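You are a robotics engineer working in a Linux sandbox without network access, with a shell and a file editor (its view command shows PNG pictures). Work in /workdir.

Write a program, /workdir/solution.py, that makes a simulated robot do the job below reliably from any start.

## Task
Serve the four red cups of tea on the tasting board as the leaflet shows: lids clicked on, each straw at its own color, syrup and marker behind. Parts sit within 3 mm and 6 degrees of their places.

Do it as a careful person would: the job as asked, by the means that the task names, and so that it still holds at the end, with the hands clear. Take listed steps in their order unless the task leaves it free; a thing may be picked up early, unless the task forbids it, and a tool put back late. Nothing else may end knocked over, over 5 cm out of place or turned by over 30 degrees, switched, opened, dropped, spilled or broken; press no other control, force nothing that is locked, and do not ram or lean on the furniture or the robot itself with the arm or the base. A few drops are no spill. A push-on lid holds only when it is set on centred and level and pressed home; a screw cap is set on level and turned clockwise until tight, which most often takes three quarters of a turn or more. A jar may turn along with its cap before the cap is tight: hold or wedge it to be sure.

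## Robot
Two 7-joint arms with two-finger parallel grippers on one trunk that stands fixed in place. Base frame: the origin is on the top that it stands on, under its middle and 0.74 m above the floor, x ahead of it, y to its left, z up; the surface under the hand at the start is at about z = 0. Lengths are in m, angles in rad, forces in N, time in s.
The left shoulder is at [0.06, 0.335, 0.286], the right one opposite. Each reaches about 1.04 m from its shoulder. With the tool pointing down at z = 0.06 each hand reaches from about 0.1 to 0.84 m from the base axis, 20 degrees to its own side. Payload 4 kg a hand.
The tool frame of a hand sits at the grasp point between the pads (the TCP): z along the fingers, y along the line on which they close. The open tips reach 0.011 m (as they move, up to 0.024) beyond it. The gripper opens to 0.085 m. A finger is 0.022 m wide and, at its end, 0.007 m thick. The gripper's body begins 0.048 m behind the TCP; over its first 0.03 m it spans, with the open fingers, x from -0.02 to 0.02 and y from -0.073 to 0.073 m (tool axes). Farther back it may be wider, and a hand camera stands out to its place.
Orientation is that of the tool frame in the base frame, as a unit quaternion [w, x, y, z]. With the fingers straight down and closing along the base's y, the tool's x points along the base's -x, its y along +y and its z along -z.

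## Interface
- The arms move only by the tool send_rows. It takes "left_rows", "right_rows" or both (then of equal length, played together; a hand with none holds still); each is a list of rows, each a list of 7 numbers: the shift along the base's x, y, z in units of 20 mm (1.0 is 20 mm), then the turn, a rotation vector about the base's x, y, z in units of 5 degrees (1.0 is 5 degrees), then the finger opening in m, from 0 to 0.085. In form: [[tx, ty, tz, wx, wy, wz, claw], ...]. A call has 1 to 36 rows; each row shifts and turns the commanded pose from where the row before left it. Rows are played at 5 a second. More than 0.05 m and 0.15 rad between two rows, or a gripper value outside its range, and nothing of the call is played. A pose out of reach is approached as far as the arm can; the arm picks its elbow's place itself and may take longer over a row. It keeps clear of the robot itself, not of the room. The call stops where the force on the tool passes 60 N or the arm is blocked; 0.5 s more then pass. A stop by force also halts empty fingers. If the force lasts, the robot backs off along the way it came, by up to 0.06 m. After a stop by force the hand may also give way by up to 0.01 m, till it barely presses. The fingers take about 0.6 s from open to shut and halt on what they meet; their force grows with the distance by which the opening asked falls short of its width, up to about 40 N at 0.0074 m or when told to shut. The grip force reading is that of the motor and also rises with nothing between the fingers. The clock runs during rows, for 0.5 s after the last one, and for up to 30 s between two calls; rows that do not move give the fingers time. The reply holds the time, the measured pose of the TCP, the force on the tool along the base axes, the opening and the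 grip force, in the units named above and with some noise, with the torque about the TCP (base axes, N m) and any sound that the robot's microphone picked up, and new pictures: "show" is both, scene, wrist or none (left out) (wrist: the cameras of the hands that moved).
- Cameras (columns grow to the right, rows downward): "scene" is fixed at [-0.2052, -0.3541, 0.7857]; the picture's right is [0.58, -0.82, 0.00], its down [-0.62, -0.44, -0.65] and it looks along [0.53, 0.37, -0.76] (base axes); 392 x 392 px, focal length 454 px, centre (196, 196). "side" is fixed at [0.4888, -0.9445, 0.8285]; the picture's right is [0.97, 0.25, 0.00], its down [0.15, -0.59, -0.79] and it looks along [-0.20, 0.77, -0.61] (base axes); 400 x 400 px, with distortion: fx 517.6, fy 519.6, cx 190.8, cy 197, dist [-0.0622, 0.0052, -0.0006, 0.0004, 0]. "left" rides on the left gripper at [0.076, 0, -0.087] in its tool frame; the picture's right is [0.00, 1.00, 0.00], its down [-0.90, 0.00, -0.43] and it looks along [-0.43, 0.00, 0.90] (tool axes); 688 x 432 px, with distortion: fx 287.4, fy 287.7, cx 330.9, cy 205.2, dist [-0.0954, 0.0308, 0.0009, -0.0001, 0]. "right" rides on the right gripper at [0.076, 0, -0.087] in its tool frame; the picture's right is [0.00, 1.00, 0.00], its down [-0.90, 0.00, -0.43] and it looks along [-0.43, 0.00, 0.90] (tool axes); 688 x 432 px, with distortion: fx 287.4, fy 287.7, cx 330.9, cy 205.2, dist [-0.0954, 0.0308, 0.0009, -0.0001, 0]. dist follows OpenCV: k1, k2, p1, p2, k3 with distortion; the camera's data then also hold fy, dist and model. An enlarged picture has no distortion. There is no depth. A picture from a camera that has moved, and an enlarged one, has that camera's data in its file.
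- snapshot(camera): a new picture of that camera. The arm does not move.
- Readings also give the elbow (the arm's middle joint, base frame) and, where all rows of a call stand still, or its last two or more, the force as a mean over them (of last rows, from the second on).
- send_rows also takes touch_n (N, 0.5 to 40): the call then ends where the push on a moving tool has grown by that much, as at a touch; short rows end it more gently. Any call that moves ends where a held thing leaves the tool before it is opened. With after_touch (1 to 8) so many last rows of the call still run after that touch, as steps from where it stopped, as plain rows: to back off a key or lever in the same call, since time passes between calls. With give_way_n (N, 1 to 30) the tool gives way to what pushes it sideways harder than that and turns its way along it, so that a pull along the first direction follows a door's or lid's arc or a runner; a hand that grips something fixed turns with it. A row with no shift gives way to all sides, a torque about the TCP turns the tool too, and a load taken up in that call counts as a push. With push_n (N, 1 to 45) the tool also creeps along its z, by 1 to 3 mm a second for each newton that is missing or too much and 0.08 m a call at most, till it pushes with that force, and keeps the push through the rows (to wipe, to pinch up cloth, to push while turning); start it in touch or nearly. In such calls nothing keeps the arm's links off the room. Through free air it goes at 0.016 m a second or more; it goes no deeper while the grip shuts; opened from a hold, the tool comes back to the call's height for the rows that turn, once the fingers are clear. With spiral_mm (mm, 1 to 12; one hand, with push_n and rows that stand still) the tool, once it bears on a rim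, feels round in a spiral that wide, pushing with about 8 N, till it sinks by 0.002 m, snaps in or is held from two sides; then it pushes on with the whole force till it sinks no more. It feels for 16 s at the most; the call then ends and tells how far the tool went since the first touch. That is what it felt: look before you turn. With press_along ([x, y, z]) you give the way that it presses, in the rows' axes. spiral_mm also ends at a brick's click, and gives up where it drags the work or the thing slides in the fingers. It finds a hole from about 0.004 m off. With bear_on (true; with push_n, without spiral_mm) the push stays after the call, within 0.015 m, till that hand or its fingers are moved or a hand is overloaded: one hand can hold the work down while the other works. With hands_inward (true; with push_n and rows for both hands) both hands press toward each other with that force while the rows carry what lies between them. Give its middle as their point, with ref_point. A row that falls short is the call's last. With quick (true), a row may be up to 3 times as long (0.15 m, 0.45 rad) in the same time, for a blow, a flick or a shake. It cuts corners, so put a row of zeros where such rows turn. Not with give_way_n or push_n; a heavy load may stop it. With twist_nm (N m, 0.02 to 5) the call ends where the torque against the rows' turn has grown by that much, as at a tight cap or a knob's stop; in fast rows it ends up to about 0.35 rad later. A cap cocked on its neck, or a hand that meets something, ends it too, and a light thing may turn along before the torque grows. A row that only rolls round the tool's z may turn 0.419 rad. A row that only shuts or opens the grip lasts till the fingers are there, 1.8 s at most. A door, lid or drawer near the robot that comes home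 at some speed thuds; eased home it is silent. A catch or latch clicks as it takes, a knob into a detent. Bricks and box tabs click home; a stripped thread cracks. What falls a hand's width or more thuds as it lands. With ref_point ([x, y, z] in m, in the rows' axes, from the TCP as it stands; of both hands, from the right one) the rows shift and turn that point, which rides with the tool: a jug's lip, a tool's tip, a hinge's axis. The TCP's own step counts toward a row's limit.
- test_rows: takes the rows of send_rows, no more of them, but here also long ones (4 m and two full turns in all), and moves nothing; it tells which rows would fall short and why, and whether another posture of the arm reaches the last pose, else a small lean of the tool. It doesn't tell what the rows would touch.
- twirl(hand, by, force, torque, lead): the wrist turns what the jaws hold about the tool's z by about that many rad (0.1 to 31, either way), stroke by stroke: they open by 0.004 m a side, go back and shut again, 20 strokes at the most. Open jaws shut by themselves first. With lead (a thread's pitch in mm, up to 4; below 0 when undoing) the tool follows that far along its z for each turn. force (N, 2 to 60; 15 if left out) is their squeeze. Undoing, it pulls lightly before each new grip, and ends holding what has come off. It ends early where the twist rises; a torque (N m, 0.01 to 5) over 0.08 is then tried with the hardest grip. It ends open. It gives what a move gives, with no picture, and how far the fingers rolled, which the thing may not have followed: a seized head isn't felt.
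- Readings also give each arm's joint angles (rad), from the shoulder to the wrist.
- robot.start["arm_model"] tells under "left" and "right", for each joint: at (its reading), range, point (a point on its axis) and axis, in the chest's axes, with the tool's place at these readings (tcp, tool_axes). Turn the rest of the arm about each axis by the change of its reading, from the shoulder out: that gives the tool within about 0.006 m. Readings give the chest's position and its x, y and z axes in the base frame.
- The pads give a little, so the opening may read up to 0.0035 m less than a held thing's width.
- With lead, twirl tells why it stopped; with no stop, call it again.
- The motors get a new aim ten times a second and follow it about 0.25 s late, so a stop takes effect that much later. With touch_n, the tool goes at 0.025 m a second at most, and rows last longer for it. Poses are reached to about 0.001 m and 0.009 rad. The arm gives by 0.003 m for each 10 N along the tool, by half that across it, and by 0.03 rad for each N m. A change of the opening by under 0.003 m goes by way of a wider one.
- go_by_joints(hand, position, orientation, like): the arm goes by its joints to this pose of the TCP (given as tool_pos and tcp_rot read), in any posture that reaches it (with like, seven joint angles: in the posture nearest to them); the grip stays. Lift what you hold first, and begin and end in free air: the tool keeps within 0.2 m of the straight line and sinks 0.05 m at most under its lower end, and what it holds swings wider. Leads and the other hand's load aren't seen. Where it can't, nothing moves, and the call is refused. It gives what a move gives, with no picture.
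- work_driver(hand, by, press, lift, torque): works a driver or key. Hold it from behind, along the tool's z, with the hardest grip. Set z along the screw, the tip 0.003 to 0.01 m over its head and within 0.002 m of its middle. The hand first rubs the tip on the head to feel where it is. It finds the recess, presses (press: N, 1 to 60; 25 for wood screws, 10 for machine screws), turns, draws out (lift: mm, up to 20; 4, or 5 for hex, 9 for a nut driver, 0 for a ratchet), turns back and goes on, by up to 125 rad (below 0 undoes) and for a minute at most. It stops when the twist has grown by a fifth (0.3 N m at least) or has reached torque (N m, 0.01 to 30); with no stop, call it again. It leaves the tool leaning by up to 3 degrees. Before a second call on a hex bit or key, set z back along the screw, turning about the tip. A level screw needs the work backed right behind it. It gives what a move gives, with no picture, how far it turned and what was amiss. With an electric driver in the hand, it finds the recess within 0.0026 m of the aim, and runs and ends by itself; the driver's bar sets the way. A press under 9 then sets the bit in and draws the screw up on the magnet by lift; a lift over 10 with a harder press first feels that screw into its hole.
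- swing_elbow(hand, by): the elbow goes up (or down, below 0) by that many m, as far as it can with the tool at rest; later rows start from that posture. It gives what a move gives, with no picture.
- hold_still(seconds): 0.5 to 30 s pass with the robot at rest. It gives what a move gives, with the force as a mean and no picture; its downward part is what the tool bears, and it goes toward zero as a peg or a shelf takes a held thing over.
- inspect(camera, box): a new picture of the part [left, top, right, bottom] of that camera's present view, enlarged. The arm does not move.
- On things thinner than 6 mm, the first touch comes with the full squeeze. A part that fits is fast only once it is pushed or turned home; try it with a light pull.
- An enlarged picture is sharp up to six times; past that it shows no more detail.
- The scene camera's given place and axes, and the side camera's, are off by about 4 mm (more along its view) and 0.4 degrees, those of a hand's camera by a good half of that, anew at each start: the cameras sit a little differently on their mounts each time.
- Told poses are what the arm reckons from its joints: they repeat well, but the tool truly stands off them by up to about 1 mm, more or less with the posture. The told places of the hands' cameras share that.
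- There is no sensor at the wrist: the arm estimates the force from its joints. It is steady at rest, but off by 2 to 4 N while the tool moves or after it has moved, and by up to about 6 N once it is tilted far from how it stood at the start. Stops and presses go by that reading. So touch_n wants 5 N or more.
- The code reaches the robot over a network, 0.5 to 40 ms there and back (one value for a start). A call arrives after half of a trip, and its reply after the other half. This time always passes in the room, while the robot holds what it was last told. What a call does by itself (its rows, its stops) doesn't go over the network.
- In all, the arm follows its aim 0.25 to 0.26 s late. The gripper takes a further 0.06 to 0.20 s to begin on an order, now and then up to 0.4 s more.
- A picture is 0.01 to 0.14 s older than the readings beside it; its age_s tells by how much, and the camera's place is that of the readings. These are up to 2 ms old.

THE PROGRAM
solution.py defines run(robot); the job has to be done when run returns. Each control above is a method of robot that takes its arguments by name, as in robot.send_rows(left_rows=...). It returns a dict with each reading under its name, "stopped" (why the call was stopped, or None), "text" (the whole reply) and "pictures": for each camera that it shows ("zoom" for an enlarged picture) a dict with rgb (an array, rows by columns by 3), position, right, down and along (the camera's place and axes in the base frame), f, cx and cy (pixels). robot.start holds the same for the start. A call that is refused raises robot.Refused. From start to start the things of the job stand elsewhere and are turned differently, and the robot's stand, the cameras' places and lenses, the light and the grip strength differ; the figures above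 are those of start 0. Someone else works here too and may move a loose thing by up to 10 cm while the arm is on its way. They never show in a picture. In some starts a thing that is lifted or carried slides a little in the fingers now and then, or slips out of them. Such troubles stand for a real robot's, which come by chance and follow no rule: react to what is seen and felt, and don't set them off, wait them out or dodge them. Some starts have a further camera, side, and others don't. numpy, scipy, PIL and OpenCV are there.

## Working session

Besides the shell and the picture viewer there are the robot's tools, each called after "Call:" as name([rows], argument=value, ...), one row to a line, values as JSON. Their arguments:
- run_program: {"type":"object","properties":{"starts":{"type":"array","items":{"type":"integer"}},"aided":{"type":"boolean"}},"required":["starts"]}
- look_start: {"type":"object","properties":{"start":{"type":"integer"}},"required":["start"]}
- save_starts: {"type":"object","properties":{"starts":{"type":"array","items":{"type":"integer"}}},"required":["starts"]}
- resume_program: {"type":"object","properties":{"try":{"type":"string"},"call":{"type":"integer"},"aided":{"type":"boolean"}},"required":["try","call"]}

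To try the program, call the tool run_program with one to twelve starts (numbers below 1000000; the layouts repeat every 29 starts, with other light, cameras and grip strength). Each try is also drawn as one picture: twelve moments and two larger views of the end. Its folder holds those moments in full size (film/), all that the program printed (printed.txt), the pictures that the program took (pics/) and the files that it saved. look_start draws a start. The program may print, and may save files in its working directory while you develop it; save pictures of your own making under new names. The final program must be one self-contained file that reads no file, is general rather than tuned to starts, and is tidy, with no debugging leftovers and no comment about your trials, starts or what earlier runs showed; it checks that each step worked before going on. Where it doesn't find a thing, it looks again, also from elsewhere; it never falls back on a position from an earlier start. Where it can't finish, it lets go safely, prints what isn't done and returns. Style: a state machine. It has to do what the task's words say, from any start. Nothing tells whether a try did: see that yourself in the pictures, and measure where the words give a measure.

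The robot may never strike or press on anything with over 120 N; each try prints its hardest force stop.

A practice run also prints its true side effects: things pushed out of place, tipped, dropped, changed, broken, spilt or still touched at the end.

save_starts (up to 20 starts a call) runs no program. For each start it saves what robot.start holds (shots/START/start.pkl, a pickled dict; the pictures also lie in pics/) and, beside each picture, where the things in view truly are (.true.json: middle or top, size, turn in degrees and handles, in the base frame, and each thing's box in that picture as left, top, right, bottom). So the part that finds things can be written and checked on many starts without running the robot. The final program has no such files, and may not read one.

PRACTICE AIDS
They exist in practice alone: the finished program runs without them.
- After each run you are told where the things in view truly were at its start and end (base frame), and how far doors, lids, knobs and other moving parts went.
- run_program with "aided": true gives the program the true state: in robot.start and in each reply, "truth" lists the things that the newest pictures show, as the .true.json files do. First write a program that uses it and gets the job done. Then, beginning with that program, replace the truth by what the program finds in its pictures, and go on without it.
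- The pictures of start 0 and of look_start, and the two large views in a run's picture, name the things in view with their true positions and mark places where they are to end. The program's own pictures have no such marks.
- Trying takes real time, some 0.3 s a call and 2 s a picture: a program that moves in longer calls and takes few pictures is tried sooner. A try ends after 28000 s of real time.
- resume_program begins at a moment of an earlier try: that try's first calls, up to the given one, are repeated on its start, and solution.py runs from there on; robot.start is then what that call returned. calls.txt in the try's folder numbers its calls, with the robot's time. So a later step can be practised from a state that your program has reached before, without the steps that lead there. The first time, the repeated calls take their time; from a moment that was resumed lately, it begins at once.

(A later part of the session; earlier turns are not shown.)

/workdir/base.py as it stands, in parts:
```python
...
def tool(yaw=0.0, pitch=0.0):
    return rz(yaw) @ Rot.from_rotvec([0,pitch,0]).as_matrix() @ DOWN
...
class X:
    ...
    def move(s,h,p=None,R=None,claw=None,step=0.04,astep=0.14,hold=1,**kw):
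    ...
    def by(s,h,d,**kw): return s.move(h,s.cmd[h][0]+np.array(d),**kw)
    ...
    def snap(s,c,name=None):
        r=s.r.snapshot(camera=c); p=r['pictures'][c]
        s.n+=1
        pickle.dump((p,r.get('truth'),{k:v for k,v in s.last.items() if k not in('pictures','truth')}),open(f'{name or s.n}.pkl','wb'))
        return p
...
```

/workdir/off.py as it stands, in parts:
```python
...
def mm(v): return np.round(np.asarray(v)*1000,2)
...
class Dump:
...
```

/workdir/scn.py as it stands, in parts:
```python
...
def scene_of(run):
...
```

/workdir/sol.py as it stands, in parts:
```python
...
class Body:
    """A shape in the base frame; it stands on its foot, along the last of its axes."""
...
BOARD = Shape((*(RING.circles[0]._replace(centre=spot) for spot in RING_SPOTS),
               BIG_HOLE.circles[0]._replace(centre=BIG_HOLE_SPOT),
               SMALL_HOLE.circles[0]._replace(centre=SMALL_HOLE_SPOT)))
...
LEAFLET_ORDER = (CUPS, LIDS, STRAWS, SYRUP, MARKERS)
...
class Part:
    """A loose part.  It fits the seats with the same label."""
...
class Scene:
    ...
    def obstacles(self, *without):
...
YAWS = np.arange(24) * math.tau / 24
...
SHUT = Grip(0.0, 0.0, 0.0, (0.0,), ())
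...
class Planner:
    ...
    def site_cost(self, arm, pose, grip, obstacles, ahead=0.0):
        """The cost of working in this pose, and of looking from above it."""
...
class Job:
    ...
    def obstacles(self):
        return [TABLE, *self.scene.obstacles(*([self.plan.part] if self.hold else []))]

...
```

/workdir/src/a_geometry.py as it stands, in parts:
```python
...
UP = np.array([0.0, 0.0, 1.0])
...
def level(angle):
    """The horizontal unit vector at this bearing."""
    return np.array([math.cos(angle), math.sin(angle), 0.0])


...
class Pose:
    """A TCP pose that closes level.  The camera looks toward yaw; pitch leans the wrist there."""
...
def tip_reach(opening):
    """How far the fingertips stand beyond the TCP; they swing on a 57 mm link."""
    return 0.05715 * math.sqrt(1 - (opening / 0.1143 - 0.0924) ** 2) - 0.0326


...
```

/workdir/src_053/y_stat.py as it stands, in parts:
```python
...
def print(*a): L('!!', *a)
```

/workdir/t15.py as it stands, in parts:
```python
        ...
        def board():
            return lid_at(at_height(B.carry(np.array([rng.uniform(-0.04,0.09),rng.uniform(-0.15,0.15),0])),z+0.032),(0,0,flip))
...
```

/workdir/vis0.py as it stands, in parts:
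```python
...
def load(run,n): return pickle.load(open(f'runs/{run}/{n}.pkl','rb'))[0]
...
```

View /workdir/a.png

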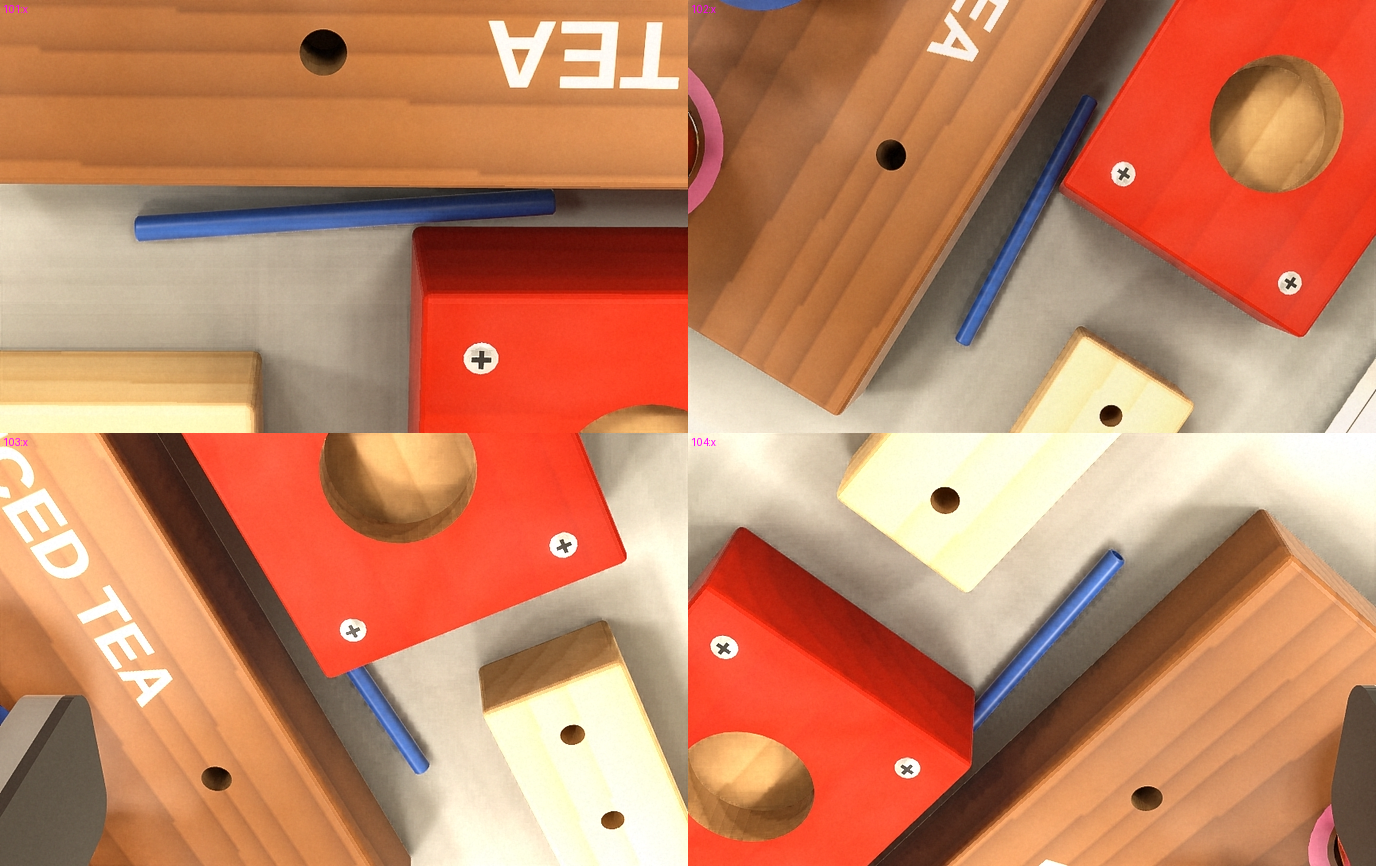

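```bash
cd /workdir && sed -n 520,535p runs/054_start122/log.txt | cut -c1-220; grep -n "" runs/054_start122/calls.txt | sed -n 428,440p; head -40 exp6.py; cat base.py | head -60
```

```text
 598.1    #426 r 13r [393.6, -219.6, 213.1] F [-0.4, 1.2, -1.7] w 0.0851 0.1 el 0.7 [0.64, 0.22, 0.39, 1.95, -0.1, 0.99, -0.46]  
 598.1    fit board [97, 98, 99, 100] 0.8 [176.2, -100.8, 31.4] d [0.2, 0.0, -0.6] lean [0.0, 0.0] 
 598.1    sight 0.2 straw [97, 98, 99, 100] 0.67 [289.2, -172.0, 2.8] lean 89 
 609.3    #429 r 29r [251.4, -172.5, 153.4] F [0.8, 1.3, -1.1] w 0.0851 0.0 el 0.7 [0.44, 0.2, -0.16, 2.23, -0.08, 0.84, 2.6]  
 611.9    #432 r 10r [314.7, -211.0, 144.4] F [-1.0, 1.1, -0.8] w 0.0851 0.1 el 0.69 [0.21, 0.28, 0.09, 2.21, -0.4, 0.83, 2.31]  
 615.0    #435 r 12r [341.2, -107.8, 163.2] F [-1.5, 0.1, -2.7] w 0.0851 0.0 el 0.68 [1.11, 0.33, 0.57, 2.03, -0.24, 0.84, 0.74]  
 619.3    #438 r 18r [347.3, -232.6, 162.6] F [1.4, 1.9, -0.7] w 0.0851 0.0 el 0.68 [1.25, 0.34, 1.17, 2.2, -0.42, 0.85, -0.67]  
 619.3    sight 0.05 straw [101, 102, 103, 104] 0.67 [288.6, -172.0, 3.2] lean 90 
 619.3 CHOOSE
 619.3    NOPLAN straw [288.6, -172.0, 3.2] lean 90
 619.3 APPROACH the syrup bottle right cost 0.5 yaw 2.62 slant 0.0 h 0.044 [484.2, -411.2, -1.9] lean 0.0
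 632.0    #441 r 12r [485.0, -411.1, 243.3] F [1.8, 1.0, -1.7] w 0.0423 0.1 el 0.66 [0.5, 0.49, 1.04, 1.66, -0.44, 1.25, 0.11]  
 632.0    fit bottle [105] 0.88 [482.6, -411.0, -0.4] d [-1.6, 0.1, 1.5] lean [0.0, 0.0] 
 632.0 GRASP
 633.0    #443 r 2r [482.0, -410.7, 243.4] F [1.2, 1.1, -1.2] w 0.0423 0.1 el 0.66   
 634.0    #444 r 2r [482.6, -411.4, 243.5] F [1.0, 2.0, -0.7] w 0.0423 0.1 el 0.66   
428:428 603.0 s test_rows
429:429 609.3 s send_rows
430:430 609.3 s inspect
431:431 609.4 s test_rows
432:432 611.9 s send_rows
433:433 611.9 s inspect
434:434 612.1 s test_rows
435:435 615.0 s send_rows
436:436 615.0 s inspect
437:437 615.2 s test_rows
438:438 619.3 s send_rows
439:439 619.3 s inspect
440:440 629.0 s test_rows
def run(robot):
    x=X(robot); h='right'
    x.move(h,[0.33,-0.05,0.3],claw=0.0)
    x.joints(h,[0.2779,0.064,0.28],tool(np.pi),like=[1.0,0.3,0,1.4,0,1.4,0.5])
    x.move(h,[0.2779,0.064,0.045],step=0.02); x.snap(h,'a')
    x.move(h,[0.2779,0.064,0.026],step=0.003,touch_n=6); x.snap(h,'b')
    x.by(h,[0,-0.05,0],step=0.005,push_n=8); x.snap(h,'c')
    x.by(h,[0,-0.05,0],step=0.005,push_n=8); x.snap(h,'d')
    x.by(h,[0,-0.04,0],step=0.005,push_n=8); x.snap(h,'e')
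    x.by(h,[0,0,0.1],step=0.01); x.snap(h,'f')
import numpy as np, cv2, pickle, json, time
from scipy.spatial.transform import Rotation as Rot
np.set_printoptions(precision=4,suppress=True,linewidth=200)
DOWN = np.diag([-1.0, 1.0, -1.0])
def rz(a): return Rot.from_rotvec([0,0,a]).as_matrix()
def tool(yaw=0.0, pitch=0.0):
    return rz(yaw) @ Rot.from_rotvec([0,pitch,0]).as_matrix() @ DOWN
def q2m(q): return Rot.from_quat([q[1],q[2],q[3],q[0]]).as_matrix()
def m2q(m):
    q=Rot.from_matrix(m).as_quat(); return [float(q[3]),float(q[0]),float(q[1]),float(q[2])]
class X:
    def __init__(s, robot):
        s.r=robot; s.last=robot.start; s.n=0; s.log=open('log.txt','w')
        s.claw={h:min(0.085,s.last[h+'_width']) for h in ('left','right')}
        s.cmd={h:(s.pos(h),s.rot(h)) for h in ('left','right')}
    def pos(s,h): return np.array(s.last[h+'_tool_pos'])
    def rot(s,h): return q2m(s.last[h+'_tcp_rot'])
    def rep(s,h,tag=''):
        p,R=s.cmd[h]; L=s.last
        print(h[0],tag,'at',s.pos(h)*1e3,'e',((s.pos(h)-p)*1e3).round(1),(Rot.from_matrix(s.rot(h)@R.T).as_rotvec()*1e3).round(0),'F',L[h+'_contact_force'],'w',L[h+'_width'],L[h+'_grip_force'],'q',np.round(L[h+'_joint angles'],2),'t',L['clock'], s.extra(),file=s.log,flush=True)
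    def move(s,h,p=None,R=None,claw=None,step=0.04,astep=0.14,hold=1,**kw):
        p0,R0=s.cmd[h]
        p=p0 if p is None else np.array(p,float); R=R0 if R is None else R
        if claw is not None: s.claw[h]=claw
        d=p-p0; w=Rot.from_matrix(R@R0.T).as_rotvec()
        n=max(1,int(np.ceil(max(np.linalg.norm(d)/step,np.linalg.norm(w)/astep))))
        rows=[[*map(float,d/n/0.02),*map(float,w/n/np.radians(5)),s.claw[h]]]*n+[[0,0,0,0,0,0,s.claw[h]]]*hold
        s.cmd[h]=(p,R)
        while rows:
            s.last=s.r.send_rows(**{h+'_rows':rows[:36]},**kw); rows=rows[36:]
            if s.last['stopped'] or 'out of reach' in s.last['text'] or 'push_n' in kw:
                if 'touch_n' in kw and 'line' in (s.last['stopped'] or ''):
                    u=d/np.linalg.norm(d); s.cmd[h]=(p0+u*((s.pos(h)-p0)@u),R)
                else: s.cmd[h]=(s.pos(h),s.rot(h))
                break
        s.rep(h,str(kw) if kw else '')
        return s.last
    def by(s,h,d,**kw): return s.move(h,s.cmd[h][0]+np.array(d),**kw)
    def joints(s,h,p,R,like=None):
        kw={} if like is None else {'like':list(like)}
        s.last=s.r.go_by_joints(hand=h,position=list(map(float,p)),orientation=m2q(R),**kw); s.cmd[h]=(np.array(p,float),R); s.rep(h,'joints')
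    def still(s,h,t=0.5):
        s.last=s.r.hold_still(seconds=t); s.rep(h,'still')
    def extra(s):
        return [l[:230] for l in s.last['text'].split('\n') if not l.startswith(('left_','right_','clock','chest')) and 'joints allow' not in l and 'so far' not in l]
    def snap(s,c,name=None):
        r=s.r.snapshot(camera=c); p=r['pictures'][c]
        s.n+=1
        pickle.dump((p,r.get('truth'),{k:v for k,v in s.last.items() if k not in('pictures','truth')}),open(f'{name or s.n}.pkl','wb'))
        return p
    def zoom(s,c,box,name=None):
        r=s.r.inspect(camera=c,box=box); p=r['pictures']['zoom']
        s.n+=1
        pickle.dump((p,r.get('truth'),{k:v for k,v in s.last.items() if k not in('pictures','truth')}),open(f'{name or s.n}.pkl','wb'))
        return p
    def grip(s,h,w,n=1):
        s.claw[h]=w
        s.last=s.r.send_rows(**{h+'_rows':[[0,0,0,0,0,0,w]]*n}); s.rep(h,f'grip {w}')
def proj(p,P):
    d=np.array(P)-p['position']; c=np.array([d@p['right'],d@p['down'],d@p['along']])
```

```bash
cd /workdir && cp solution.py solution_054.py && cat > exp7.py <<'EOF'
def run(robot):
    x=X(robot); h='right'
    x.move(h,[0.3473,-0.2326,0.2],claw=0.0)
    x.move(h,[0.292,-0.208,0.2],tool(np.pi))
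    x.move(h,[0.292,-0.208,0.045],step=0.02); x.snap(h,'a')
    x.move(h,[0.292,-0.208,0.022],step=0.003,touch_n=6); x.snap(h,'b')
    x.by(h,[0.002,-0.03,0],step=0.005,touch_n=15); x.snap(h,'c')
    x.by(h,[0.002,-0.04,0],step=0.005,touch_n=15); x.snap(h,'d')
    x.by(h,[0,0,0.1],step=0.01); x.snap(h,'f')
EOF
cat base.py exp7.py > solution.py; grep -l "0.2779" runs/*/solution.py | head
```

```text
runs/046_start72/solution.py
runs/047_start72/solution.py
```

Call:
resume_program(try="054_start122", call=438)

```text
start 122: the program ran to its end; ended at 635 s after 12 calls; force stops 0; side effects: none; picture: runs/055_start122/film.png
truly, at the start (base frame, m): tasting board middle [0.201, -0.1, 0.016], turned -90.0 degrees; sample cup middle [0.335, 0.118, 0.049], turned -90.0 degrees; reusable straw middle [0.345, -0.28, 0.055], turned -90.0 degrees; sample cup middle [0.335, 0.043, 0.049], turned -90.0 degrees; reusable straw middle [0.345, -0.208, 0.055], turned -90.0 degrees; sample cup middle [0.335, -0.032, 0.049], turned -90.0 degrees; reusable straw middle [0.345, -0.316, 0.055], turned -90.0 degrees; sample cup middle [0.335, -0.107, 0.049], turned -90.0 degrees; reusable straw middle [0.345, -0.244, 0.055], turned -90.0 degrees; syrup bottle middle [0.482, -0.41, 0.038], turned -90.0 degrees; order marker middle [0.345, -0.352, 0.057], turned -90.0 degrees; cup lid middle [-0.004, -0.214, 0.007], turned -118.0 degrees; cup lid middle [0.122, 0.139, 0.007], turned -83.0 degrees; cup lid middle [0.269, -0.331, 0.007], turned -101.0 degrees; cup lid middle [0.2, 0.115, 0.007], turned -85.0 degrees; leaflet middle [0.512, -0.078, 0.133], turned -88.0 degrees
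truly, at the end (base frame, m): tasting board middle [0.201, -0.1, 0.016], turned -90.0 degrees; sample cup middle [0.178, 0.014, 0.043], turned -46.0 degrees; reusable straw middle [0.178, 0.014, 0.071], turned 15.0 degrees; sample cup middle [0.177, -0.063, 0.043], turned -155.0 degrees; reusable straw middle [0.177, -0.063, 0.071], turned 132.0 degrees; sample cup middle [0.177, -0.137, 0.043], turned -94.0 degrees; reusable straw middle [0.288, -0.173, 0.003], turned 4.0 degrees; sample cup middle [0.175, -0.213, 0.043], turned 15.0 degrees; reusable straw middle [0.175, -0.212, 0.071], turned -84.0 degrees; syrup bottle middle [0.482, -0.41, 0.038], turned -90.0 degrees; order marker middle [0.345, -0.352, 0.057], turned -90.0 degrees; cup lid middle [0.177, -0.137, 0.068], turned 2.0 degrees; cup lid middle [0.177, -0.063, 0.068], turned -158.0 degrees; cup lid middle [0.175, -0.213, 0.068], turned -131.0 degrees; cup lid middle [0.178, 0.014, 0.068], turned -70.0 degrees; leaflet middle [0.512, -0.078, 0.133], turned -88.0 degrees
```

```bash
cd /workdir && cut -c1-260 runs/055_start122/log.txt; cut -c1-200 runs/047_start72/log.txt; python3 - <<'EOF'
import pickle,cv2,numpy as np
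ims=[pickle.load(open(f'runs/055_start122/{n}.pkl','rb'))[0]['rgb'] for n in 'abcd']
ims=[cv2.resize(i[120:432,150:520],None,fx=1.3,fy=1.3) for i in ims]
cv2.imwrite('a.png',np.hstack(ims)[...,::-1])
EOF
```

```text
r  at [ 347.3 -232.6  200.8] e [0.  0.  0.8] [ 5. -4. -1.] F [1.0, 1.8, -2.4] w 0.0 25.9 q [ 1.4   0.25  1.3   2.13 -0.31  0.96 -0.78] t 620.7 []
r  at [ 291.5 -207.9  200.5] e [-0.5  0.1  0.5] [ 6. -2.  6.] F [1.4, 1.0, -2.6] w 0.0 25.7 q [ 1.54  0.02  1.11  2.23 -0.03  0.89 -0.41] t 622.9 []
r  at [ 291.9 -208.    45.2] e [-0.1  0.   0.2] [ 4. -2.  4.] F [1.7, 1.8, -1.0] w 0.0 25.6 q [ 0.93  0.52  0.6   2.46 -0.9   0.37  0.48] t 625.2 []
r {'touch_n': 6} at [ 291.5 -208.7   29.5] e [-0.5 -0.7  0. ] [ 4. -2.  4.] F [-0.7, 0.6, -0.7] w 0.0 23.9 q [ 0.84  0.56  0.48  2.47 -1.01  0.3   0.58] t 627.3 ["stopped in row 8 (right hand): the force on the tool changed by as much as was asked; the command
r {'touch_n': 15} at [ 294.  -238.1   29.5] e [ 0.  -0.1  0. ] [ 6. -2.  4.] F [1.7, 0.0, -0.6] w 0.0 26.3 q [ 0.69  0.55  0.43  2.5  -1.04  0.26  0.71] t 629.4 []
r {'touch_n': 15} at [ 296.4 -277.1   28.9] e [ 0.4  0.9 -0.6] [ 6. -2.  4.] F [0.7, 1.7, -1.4] w 0.0 25.5 q [ 0.48  0.53  0.36  2.53 -1.06  0.21  0.88] t 632.0 []
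r  at [ 295.7 -277.9  129.5] e [-0.3  0.1  0. ] [ 6. -2.  4.] F [0.7, 3.4, -1.5] w 0.0 25.6 q [ 1.08  0.23  1.03  2.42 -0.34  0.63  0.23] t 634.7 []
r  at [330.3 -50.5 299.7] e [ 0.3 -0.5 -0.3] [-4.  6. -0.] F [-3.2, 0.1, 1.3] w 0.0 30.4 q [ 0.96  0.21  0.19  1.65 -0.04  1.29 -0.61] t 490.1 []
r joints at [278.   64.1 280. ] e [0.1 0.1 0. ] [2. 4. 0.] F [-2.9, -0.9, -0.1] w 0.0 30.2 q [ 1.75  0.51  1.1   1.52 -0.46  1.39 -0.62] t 493.0 []
r  at [278.   63.7  44.7] e [ 0.1 -0.3 -0.3] [2. 4. 0.] F [-3.0, -0.4, 1.7] w 0.0 30.3 q [ 1.58  0.82  0.82  1.86 -0.81  0.84 -0.34] t 496.1 []
r {'touch_n': 6} at [278.5  63.7  29.8] e [ 0.6 -0.3  0. ] [2. 4. 0.] F [-3.4, 1.1, 2.2] w 0.0 27.2 q [ 1.56  0.85  0.79  1.86 -0.84  0.8  -0.32] t 498.3 ["stopped in row 8 (right hand): the force on 
r {'push_n': 8} at [278.7  16.8  29.5] e [0. 0. 0.] [0. 0. 0.] F [-3.0, 3.5, 7.2] w 0.0 27.6 q [ 1.51  0.78  0.76  2.01 -0.86  0.7  -0.19] t 501.0 []
r {'push_n': 8} at [279.  -34.6  29.8] e [0. 0. 0.] [0. 0. 0.] F [-2.9, 1.6, 8.1] w 0.0 27.9 q [ 1.43  0.72  0.72  2.14 -0.88  0.6  -0.06] t 503.7 []
r {'push_n': 8} at [278.9 -75.1  29.6] e [0. 0. 0.] [0. 0. 0.] F [-2.4, 2.0, 7.5] w 0.0 27.6 q [ 1.34  0.67  0.68  2.25 -0.91  0.52  0.06] t 506.1 []
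r  at [278.7 -77.  127.1] e [-0.2 -1.9 -2.5] [-6.  6.  0.] F [-3.7, -1.1, -0.5] w 0.0 30.3 q [ 1.58  0.47  0.98  2.15 -0.56  0.8  -0.24] t 508.8 []
```

View /workdir/a.png

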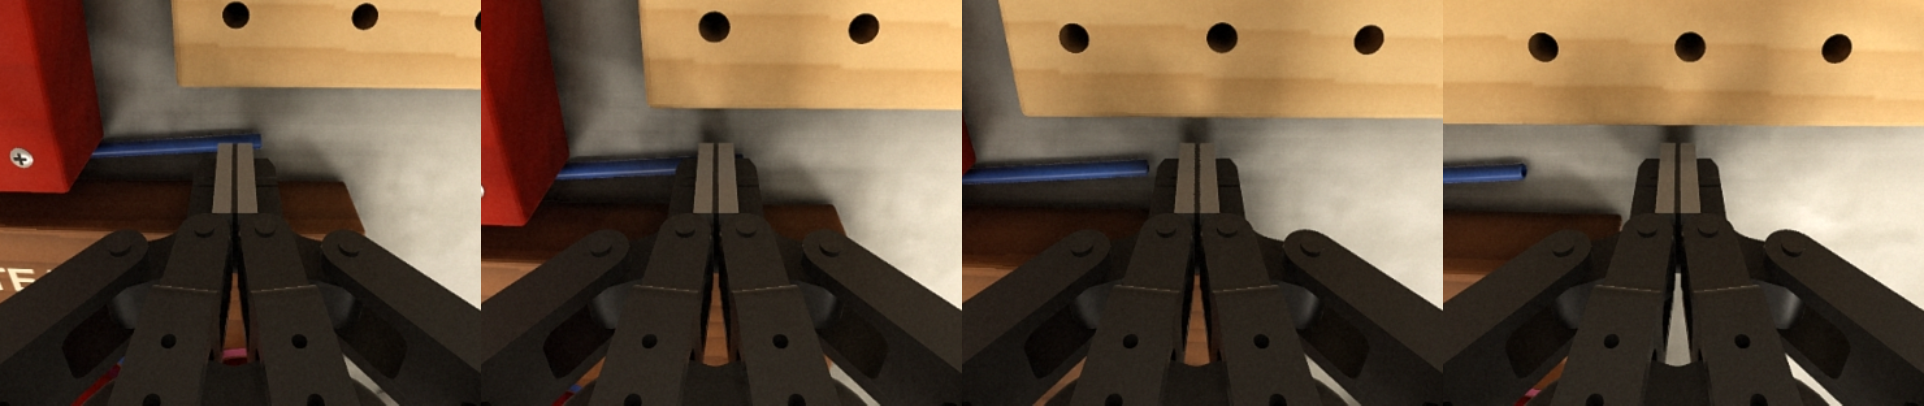

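```bash
cd /workdir && cat > exp7.py <<'EOF'
def run(robot):
    x=X(robot); h='right'
    x.move(h,[0.3473,-0.2326,0.2],claw=0.0)
    x.move(h,[0.292,-0.205,0.2],tool(np.pi))
    x.move(h,[0.292,-0.205,0.045],step=0.02)
    x.move(h,[0.292,-0.205,0.022],step=0.003,touch_n=6); x.snap(h,'a')
    x.by(h,[0,0,0],step=0.005,push_n=8); x.snap(h,'b')
    x.by(h,[0.002,-0.03,0],step=0.005,push_n=8); x.snap(h,'c')
    x.by(h,[0.002,-0.04,0],step=0.005,push_n=8); x.snap(h,'d')
    x.by(h,[0,0,0.1],step=0.01); x.snap(h,'f')
EOF
cat base.py exp7.py > solution.py
```

```text
(no output)
```

Call:
resume_program(try="054_start122", call=438)

```text
start 122: the program ran to its end; ended at 636 s after 13 calls; force stops 0; side effects: none; picture: runs/056_start122/film.png
truly, at the start (base frame, m): tasting board middle [0.201, -0.1, 0.016], turned -90.0 degrees; sample cup middle [0.335, 0.118, 0.049], turned -90.0 degrees; reusable straw middle [0.345, -0.28, 0.055], turned -90.0 degrees; sample cup middle [0.335, 0.043, 0.049], turned -90.0 degrees; reusable straw middle [0.345, -0.208, 0.055], turned -90.0 degrees; sample cup middle [0.335, -0.032, 0.049], turned -90.0 degrees; reusable straw middle [0.345, -0.316, 0.055], turned -90.0 degrees; sample cup middle [0.335, -0.107, 0.049], turned -90.0 degrees; reusable straw middle [0.345, -0.244, 0.055], turned -90.0 degrees; syrup bottle middle [0.482, -0.41, 0.038], turned -90.0 degrees; order marker middle [0.345, -0.352, 0.057], turned -90.0 degrees; cup lid middle [-0.004, -0.214, 0.007], turned -118.0 degrees; cup lid middle [0.122, 0.139, 0.007], turned -83.0 degrees; cup lid middle [0.269, -0.331, 0.007], turned -101.0 degrees; cup lid middle [0.2, 0.115, 0.007], turned -85.0 degrees; leaflet middle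 [0.512, -0.078, 0.133], turned -88.0 degrees
truly, at the end (base frame, m): tasting board middle [0.201, -0.1, 0.016], turned -90.0 degrees; sample cup middle [0.178, 0.014, 0.043], turned -46.0 degrees; reusable straw middle [0.178, 0.014, 0.071], turned 15.0 degrees; sample cup middle [0.177, -0.063, 0.043], turned -155.0 degrees; reusable straw middle [0.177, -0.063, 0.071], turned 132.0 degrees; sample cup middle [0.177, -0.137, 0.043], turned -94.0 degrees; reusable straw middle [0.29, -0.188, 0.003], turned 4.0 degrees; sample cup middle [0.175, -0.213, 0.043], turned 15.0 degrees; reusable straw middle [0.175, -0.212, 0.071], turned -84.0 degrees; syrup bottle middle [0.482, -0.41, 0.038], turned -90.0 degrees; order marker middle [0.345, -0.352, 0.057], turned -90.0 degrees; cup lid middle [0.177, -0.137, 0.068], turned 2.0 degrees; cup lid middle [0.177, -0.063, 0.068], turned -158.0 degrees; cup lid middle [0.175, -0.213, 0.068], turned -131.0 degrees; cup lid middle [0.178, 0.014, 0.068], turned -70.0 degrees; leaflet middle [0.512, -0.078, 0.133], turned -88.0 degrees
```

```bash
cd /workdir && cut -c1-160 runs/056_start122/log.txt; python3 - <<'EOF'
import pickle,cv2,numpy as np
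ims=[pickle.load(open(f'runs/056_start122/{n}.pkl','rb'))[0]['rgb'] for n in 'bcdf']
ims=[cv2.resize(i[120:432,150:520],None,fx=1.1,fy=1.1) for i in ims]
cv2.imwrite('a.png',np.hstack(ims)[...,::-1])
EOF
```

```text
r  at [ 347.4 -232.2  200.5] e [0.1 0.4 0.5] [ 4. -6.  2.] F [0.9, 1.5, -2.3] w 0.0 25.5 q [ 1.4   0.25  1.3   2.13 -0.3   0.95 -0.79] t 620.7 []
r  at [ 291.4 -204.7  200.2] e [-0.6  0.3  0.2] [ 2. -2.  6.] F [1.5, 0.9, -2.4] w 0.0 25.3 q [ 1.53  0.03  1.09  2.23 -0.04  0.89 -0.41] t 622.8 []
r  at [ 291.8 -205.3   45.5] e [-0.2 -0.3  0.5] [ 2. -2.  4.] F [1.9, 1.4, -1.0] w 0.0 25.2 q [ 0.94  0.52  0.61  2.46 -0.89  0.37  0.46] t 625.2 []
r {'touch_n': 6} at [ 291.7 -205.5   29.5] e [-0.3 -0.5  0. ] [ 2. -0.  4.] F [-0.6, 0.3, -0.5] w 0.0 24.1 q [ 0.85  0.56  0.49  2.47 -1.    0.3   0.55] t 627.2
r {'push_n': 8} at [ 291.7 -205.6   29.3] e [0. 0. 0.] [0. 0. 0.] F [-0.8, 0.0, 12.2] w 0.0 24.5 q [ 0.84  0.56  0.48  2.47 -1.01  0.3   0.56] t 628.2 []
r {'push_n': 8} at [ 294.3 -234.1   29.3] e [0. 0. 0.] [0. 0. 0.] F [0.7, 4.8, 5.9] w 0.0 25.5 q [ 0.69  0.55  0.42  2.5  -1.03  0.26  0.7 ] t 630.3 []
r {'push_n': 8} at [ 295.5 -272.9   23.7] e [0. 0. 0.] [0. 0. 0.] F [0.5, 6.6, 7.6] w 0.0 25.2 q [ 0.43  0.55  0.28  2.53 -1.1   0.17  0.91] t 632.9 []
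r  at [ 295.5 -275.1  122. ] e [ 0.  -2.2 -1.7] [-2.  2. -2.] F [1.5, 2.1, -0.3] w 0.0 24.7 q [ 1.04  0.26  0.99  2.43 -0.39  0.61  0.27] t 635.6 []
```

View /workdir/a.png

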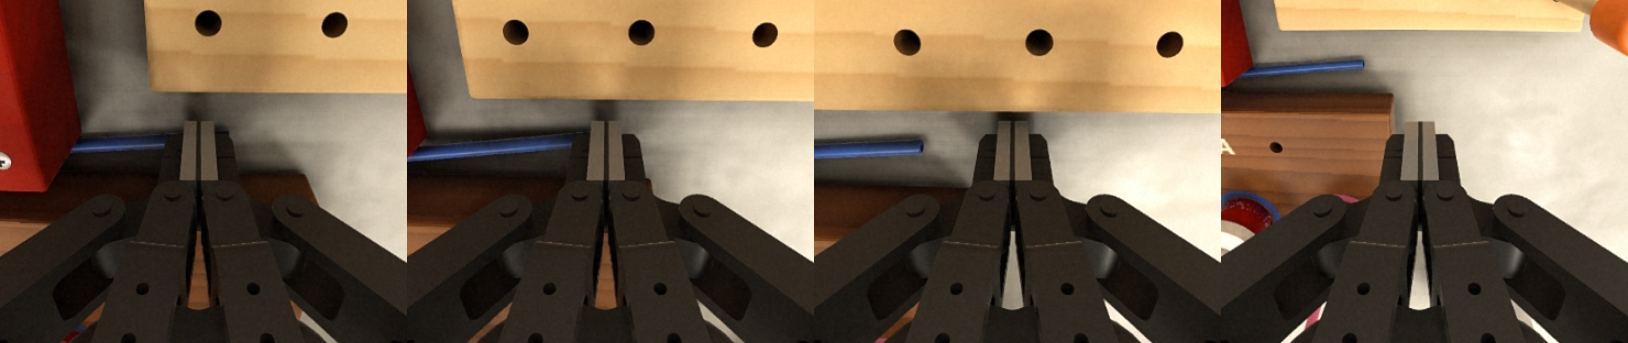

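```bash
cd /workdir && cat > t36.py <<'EOF'
from scn import *
import sys,time
def load(run,k=0):
    sc,pl=scene_of(run); D=Dump(run); n=D.d['noplan'][k]; K={k.name:k for k in LEAFLET_ORDER}
    sc.board=Body(BOARD,*n['board']); sc.parts=[Part(K[k],Body(K[k].shape,f,a),l) for k,l,f,a in n['parts']]
    for s,i in zip(sc.seats,n['seated']): s.part=None if i is None else sc.parts[i]
    return sc,pl,sc.parts[n['part']]
if __name__=='__main__':
    sc,pl,p=load('052_start99'); print(p.kind.name,mm(p.body.foot),p.body.lean, mm(sc.board.foot))
    obs=sc.obstacles(p)
    for r in (0.0,0.02,0.03):
      for a in YAWS[::2]:
        best=min((pl.site_cost(arm,Pose(p.body.foot+r*level(a)+(0.009+tip_reach(0))*UP,y,pitch),SHUT,obs),arm.side,round(y,2),pitch) for arm in pl.arms for y in YAWS for pitch in (0,0.3,0.52,-0.3,-0.55))
        if best[0]<math.inf: print(r,round(a,2),best)
        if r==0: break
EOF
python3 t36.py; grep -l NOPLAN runs/0[45]*/log.txt | while read f; do echo $f $(grep NOPLAN $f | head -1); done
```

```text
lid [-85.18  59.83  20.35] 2.3860945071994797 [124.26  16.72  32.  ]
0.0 0.0 (np.float64(3.412627435638383), 'right', np.float64(4.45), -0.55)
0.02 0.0 (np.float64(3.4877668840104503), 'right', np.float64(4.45), -0.55)
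0.02 0.52 (np.float64(0.5308165382086685), 'right', np.float64(4.45), -0.55)
0.02 1.05 (np.float64(0.01840748598311792), 'right', np.float64(4.45), -0.55)
0.02 1.57 (np.float64(0.10457109621726124), 'right', np.float64(4.45), -0.55)
0.02 2.09 (np.float64(0.13067051230239), 'right', np.float64(4.19), -0.55)
0.02 2.62 (np.float64(1.5937030626022521), 'right', np.float64(4.19), -0.55)
0.02 3.14 (np.float64(4.9774360090611705), 'right', np.float64(4.45), -0.55)
0.02 3.67 (np.float64(4.7483261839837185), 'right', np.float64(4.45), -0.55)
0.03 0.0 (np.float64(3.6027917083034096), 'right', np.float64(4.71), -0.55)
0.03 0.52 (np.float64(1.3719977466955195), 'right', np.float64(4.45), -0.55)
0.03 1.05 (np.float64(0.802089173320267), 'right', np.float64(1.31), 0.52)
0.03 1.57 (np.float64(0.11419338382249282), 'right', np.float64(4.45), -0.55)
0.03 2.09 (0.0, 'right', np.float64(1.05), 0.52)
0.03 2.62 (np.float64(0.422907432194383), 'right', np.float64(4.19), -0.55)
0.03 3.14 (np.float64(1.839762162169559), 'right', np.float64(0.0), -0.55)
0.03 3.67 (np.float64(4.658337715083767), 'right', np.float64(0.0), -0.55)
runs/045_start72/log.txt 488.5 NOPLAN straw [287.4, 63.8, 3.3] lean 90
runs/048_start0/log.txt 420.0 NOPLAN straw [301.5, 99.9, 2.6] lean 90
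runs/048_start16/log.txt 425.0 NOPLAN straw [334.9, 188.9, 3.2] lean 89
runs/048_start19/log.txt 421.1 NOPLAN straw [312.1, 62.4, 3.9] lean 89
runs/048_start2/log.txt 635.3 NOPLAN straw [382.8, 53.2, 4.8] lean 87
runs/048_start24/log.txt 396.4 NOPLAN straw [384.5, 40.5, 3.7] lean 90
runs/048_start8/log.txt 405.9 NOPLAN straw [335.0, 41.9, 2.1] lean 90
runs/049_start0/log.txt 417.6 NOPLAN straw [337.6, 121.4, 1.6] lean 90
runs/049_start16/log.txt 418.2 NOPLAN straw [336.0, 16.9, 2.1] lean 90
runs/049_start24/log.txt 382.1 NOPLAN straw [349.6, -16.1, 3.1] lean 90
runs/049_start8/log.txt 406.3 NOPLAN straw [334.6, 47.0, 1.9] lean 90
runs/050_start10/log.txt 433.6 NOPLAN straw [141.5, -86.9, 2.0] lean 90
runs/050_start16/log.txt 761.7 NOPLAN marker [327.8, 119.9, 8.0] lean 85
runs/050_start24/log.txt 388.1 NOPLAN straw [382.1, 158.2, 3.4] lean 90
runs/050_start26/log.txt 434.8 NOPLAN straw [385.8, -80.3, 2.6] lean 90
runs/050_start4/log.txt 408.0 NOPLAN straw [336.5, 115.6, 1.6] lean 90
runs/050_start8/log.txt 546.9 NOPLAN straw [333.8, 32.4, 2.0] lean 90
runs/052_start104/log.txt 474.4 NOPLAN straw [379.3, -38.7, 2.6] lean 90
runs/052_start99/log.txt 351.3 NOPLAN lid [-85.2, 55.4, 15.6] lean 137
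runs/054_start122/log.txt 619.3 NOPLAN straw [288.6, -172.0, 3.2] lean 90
```

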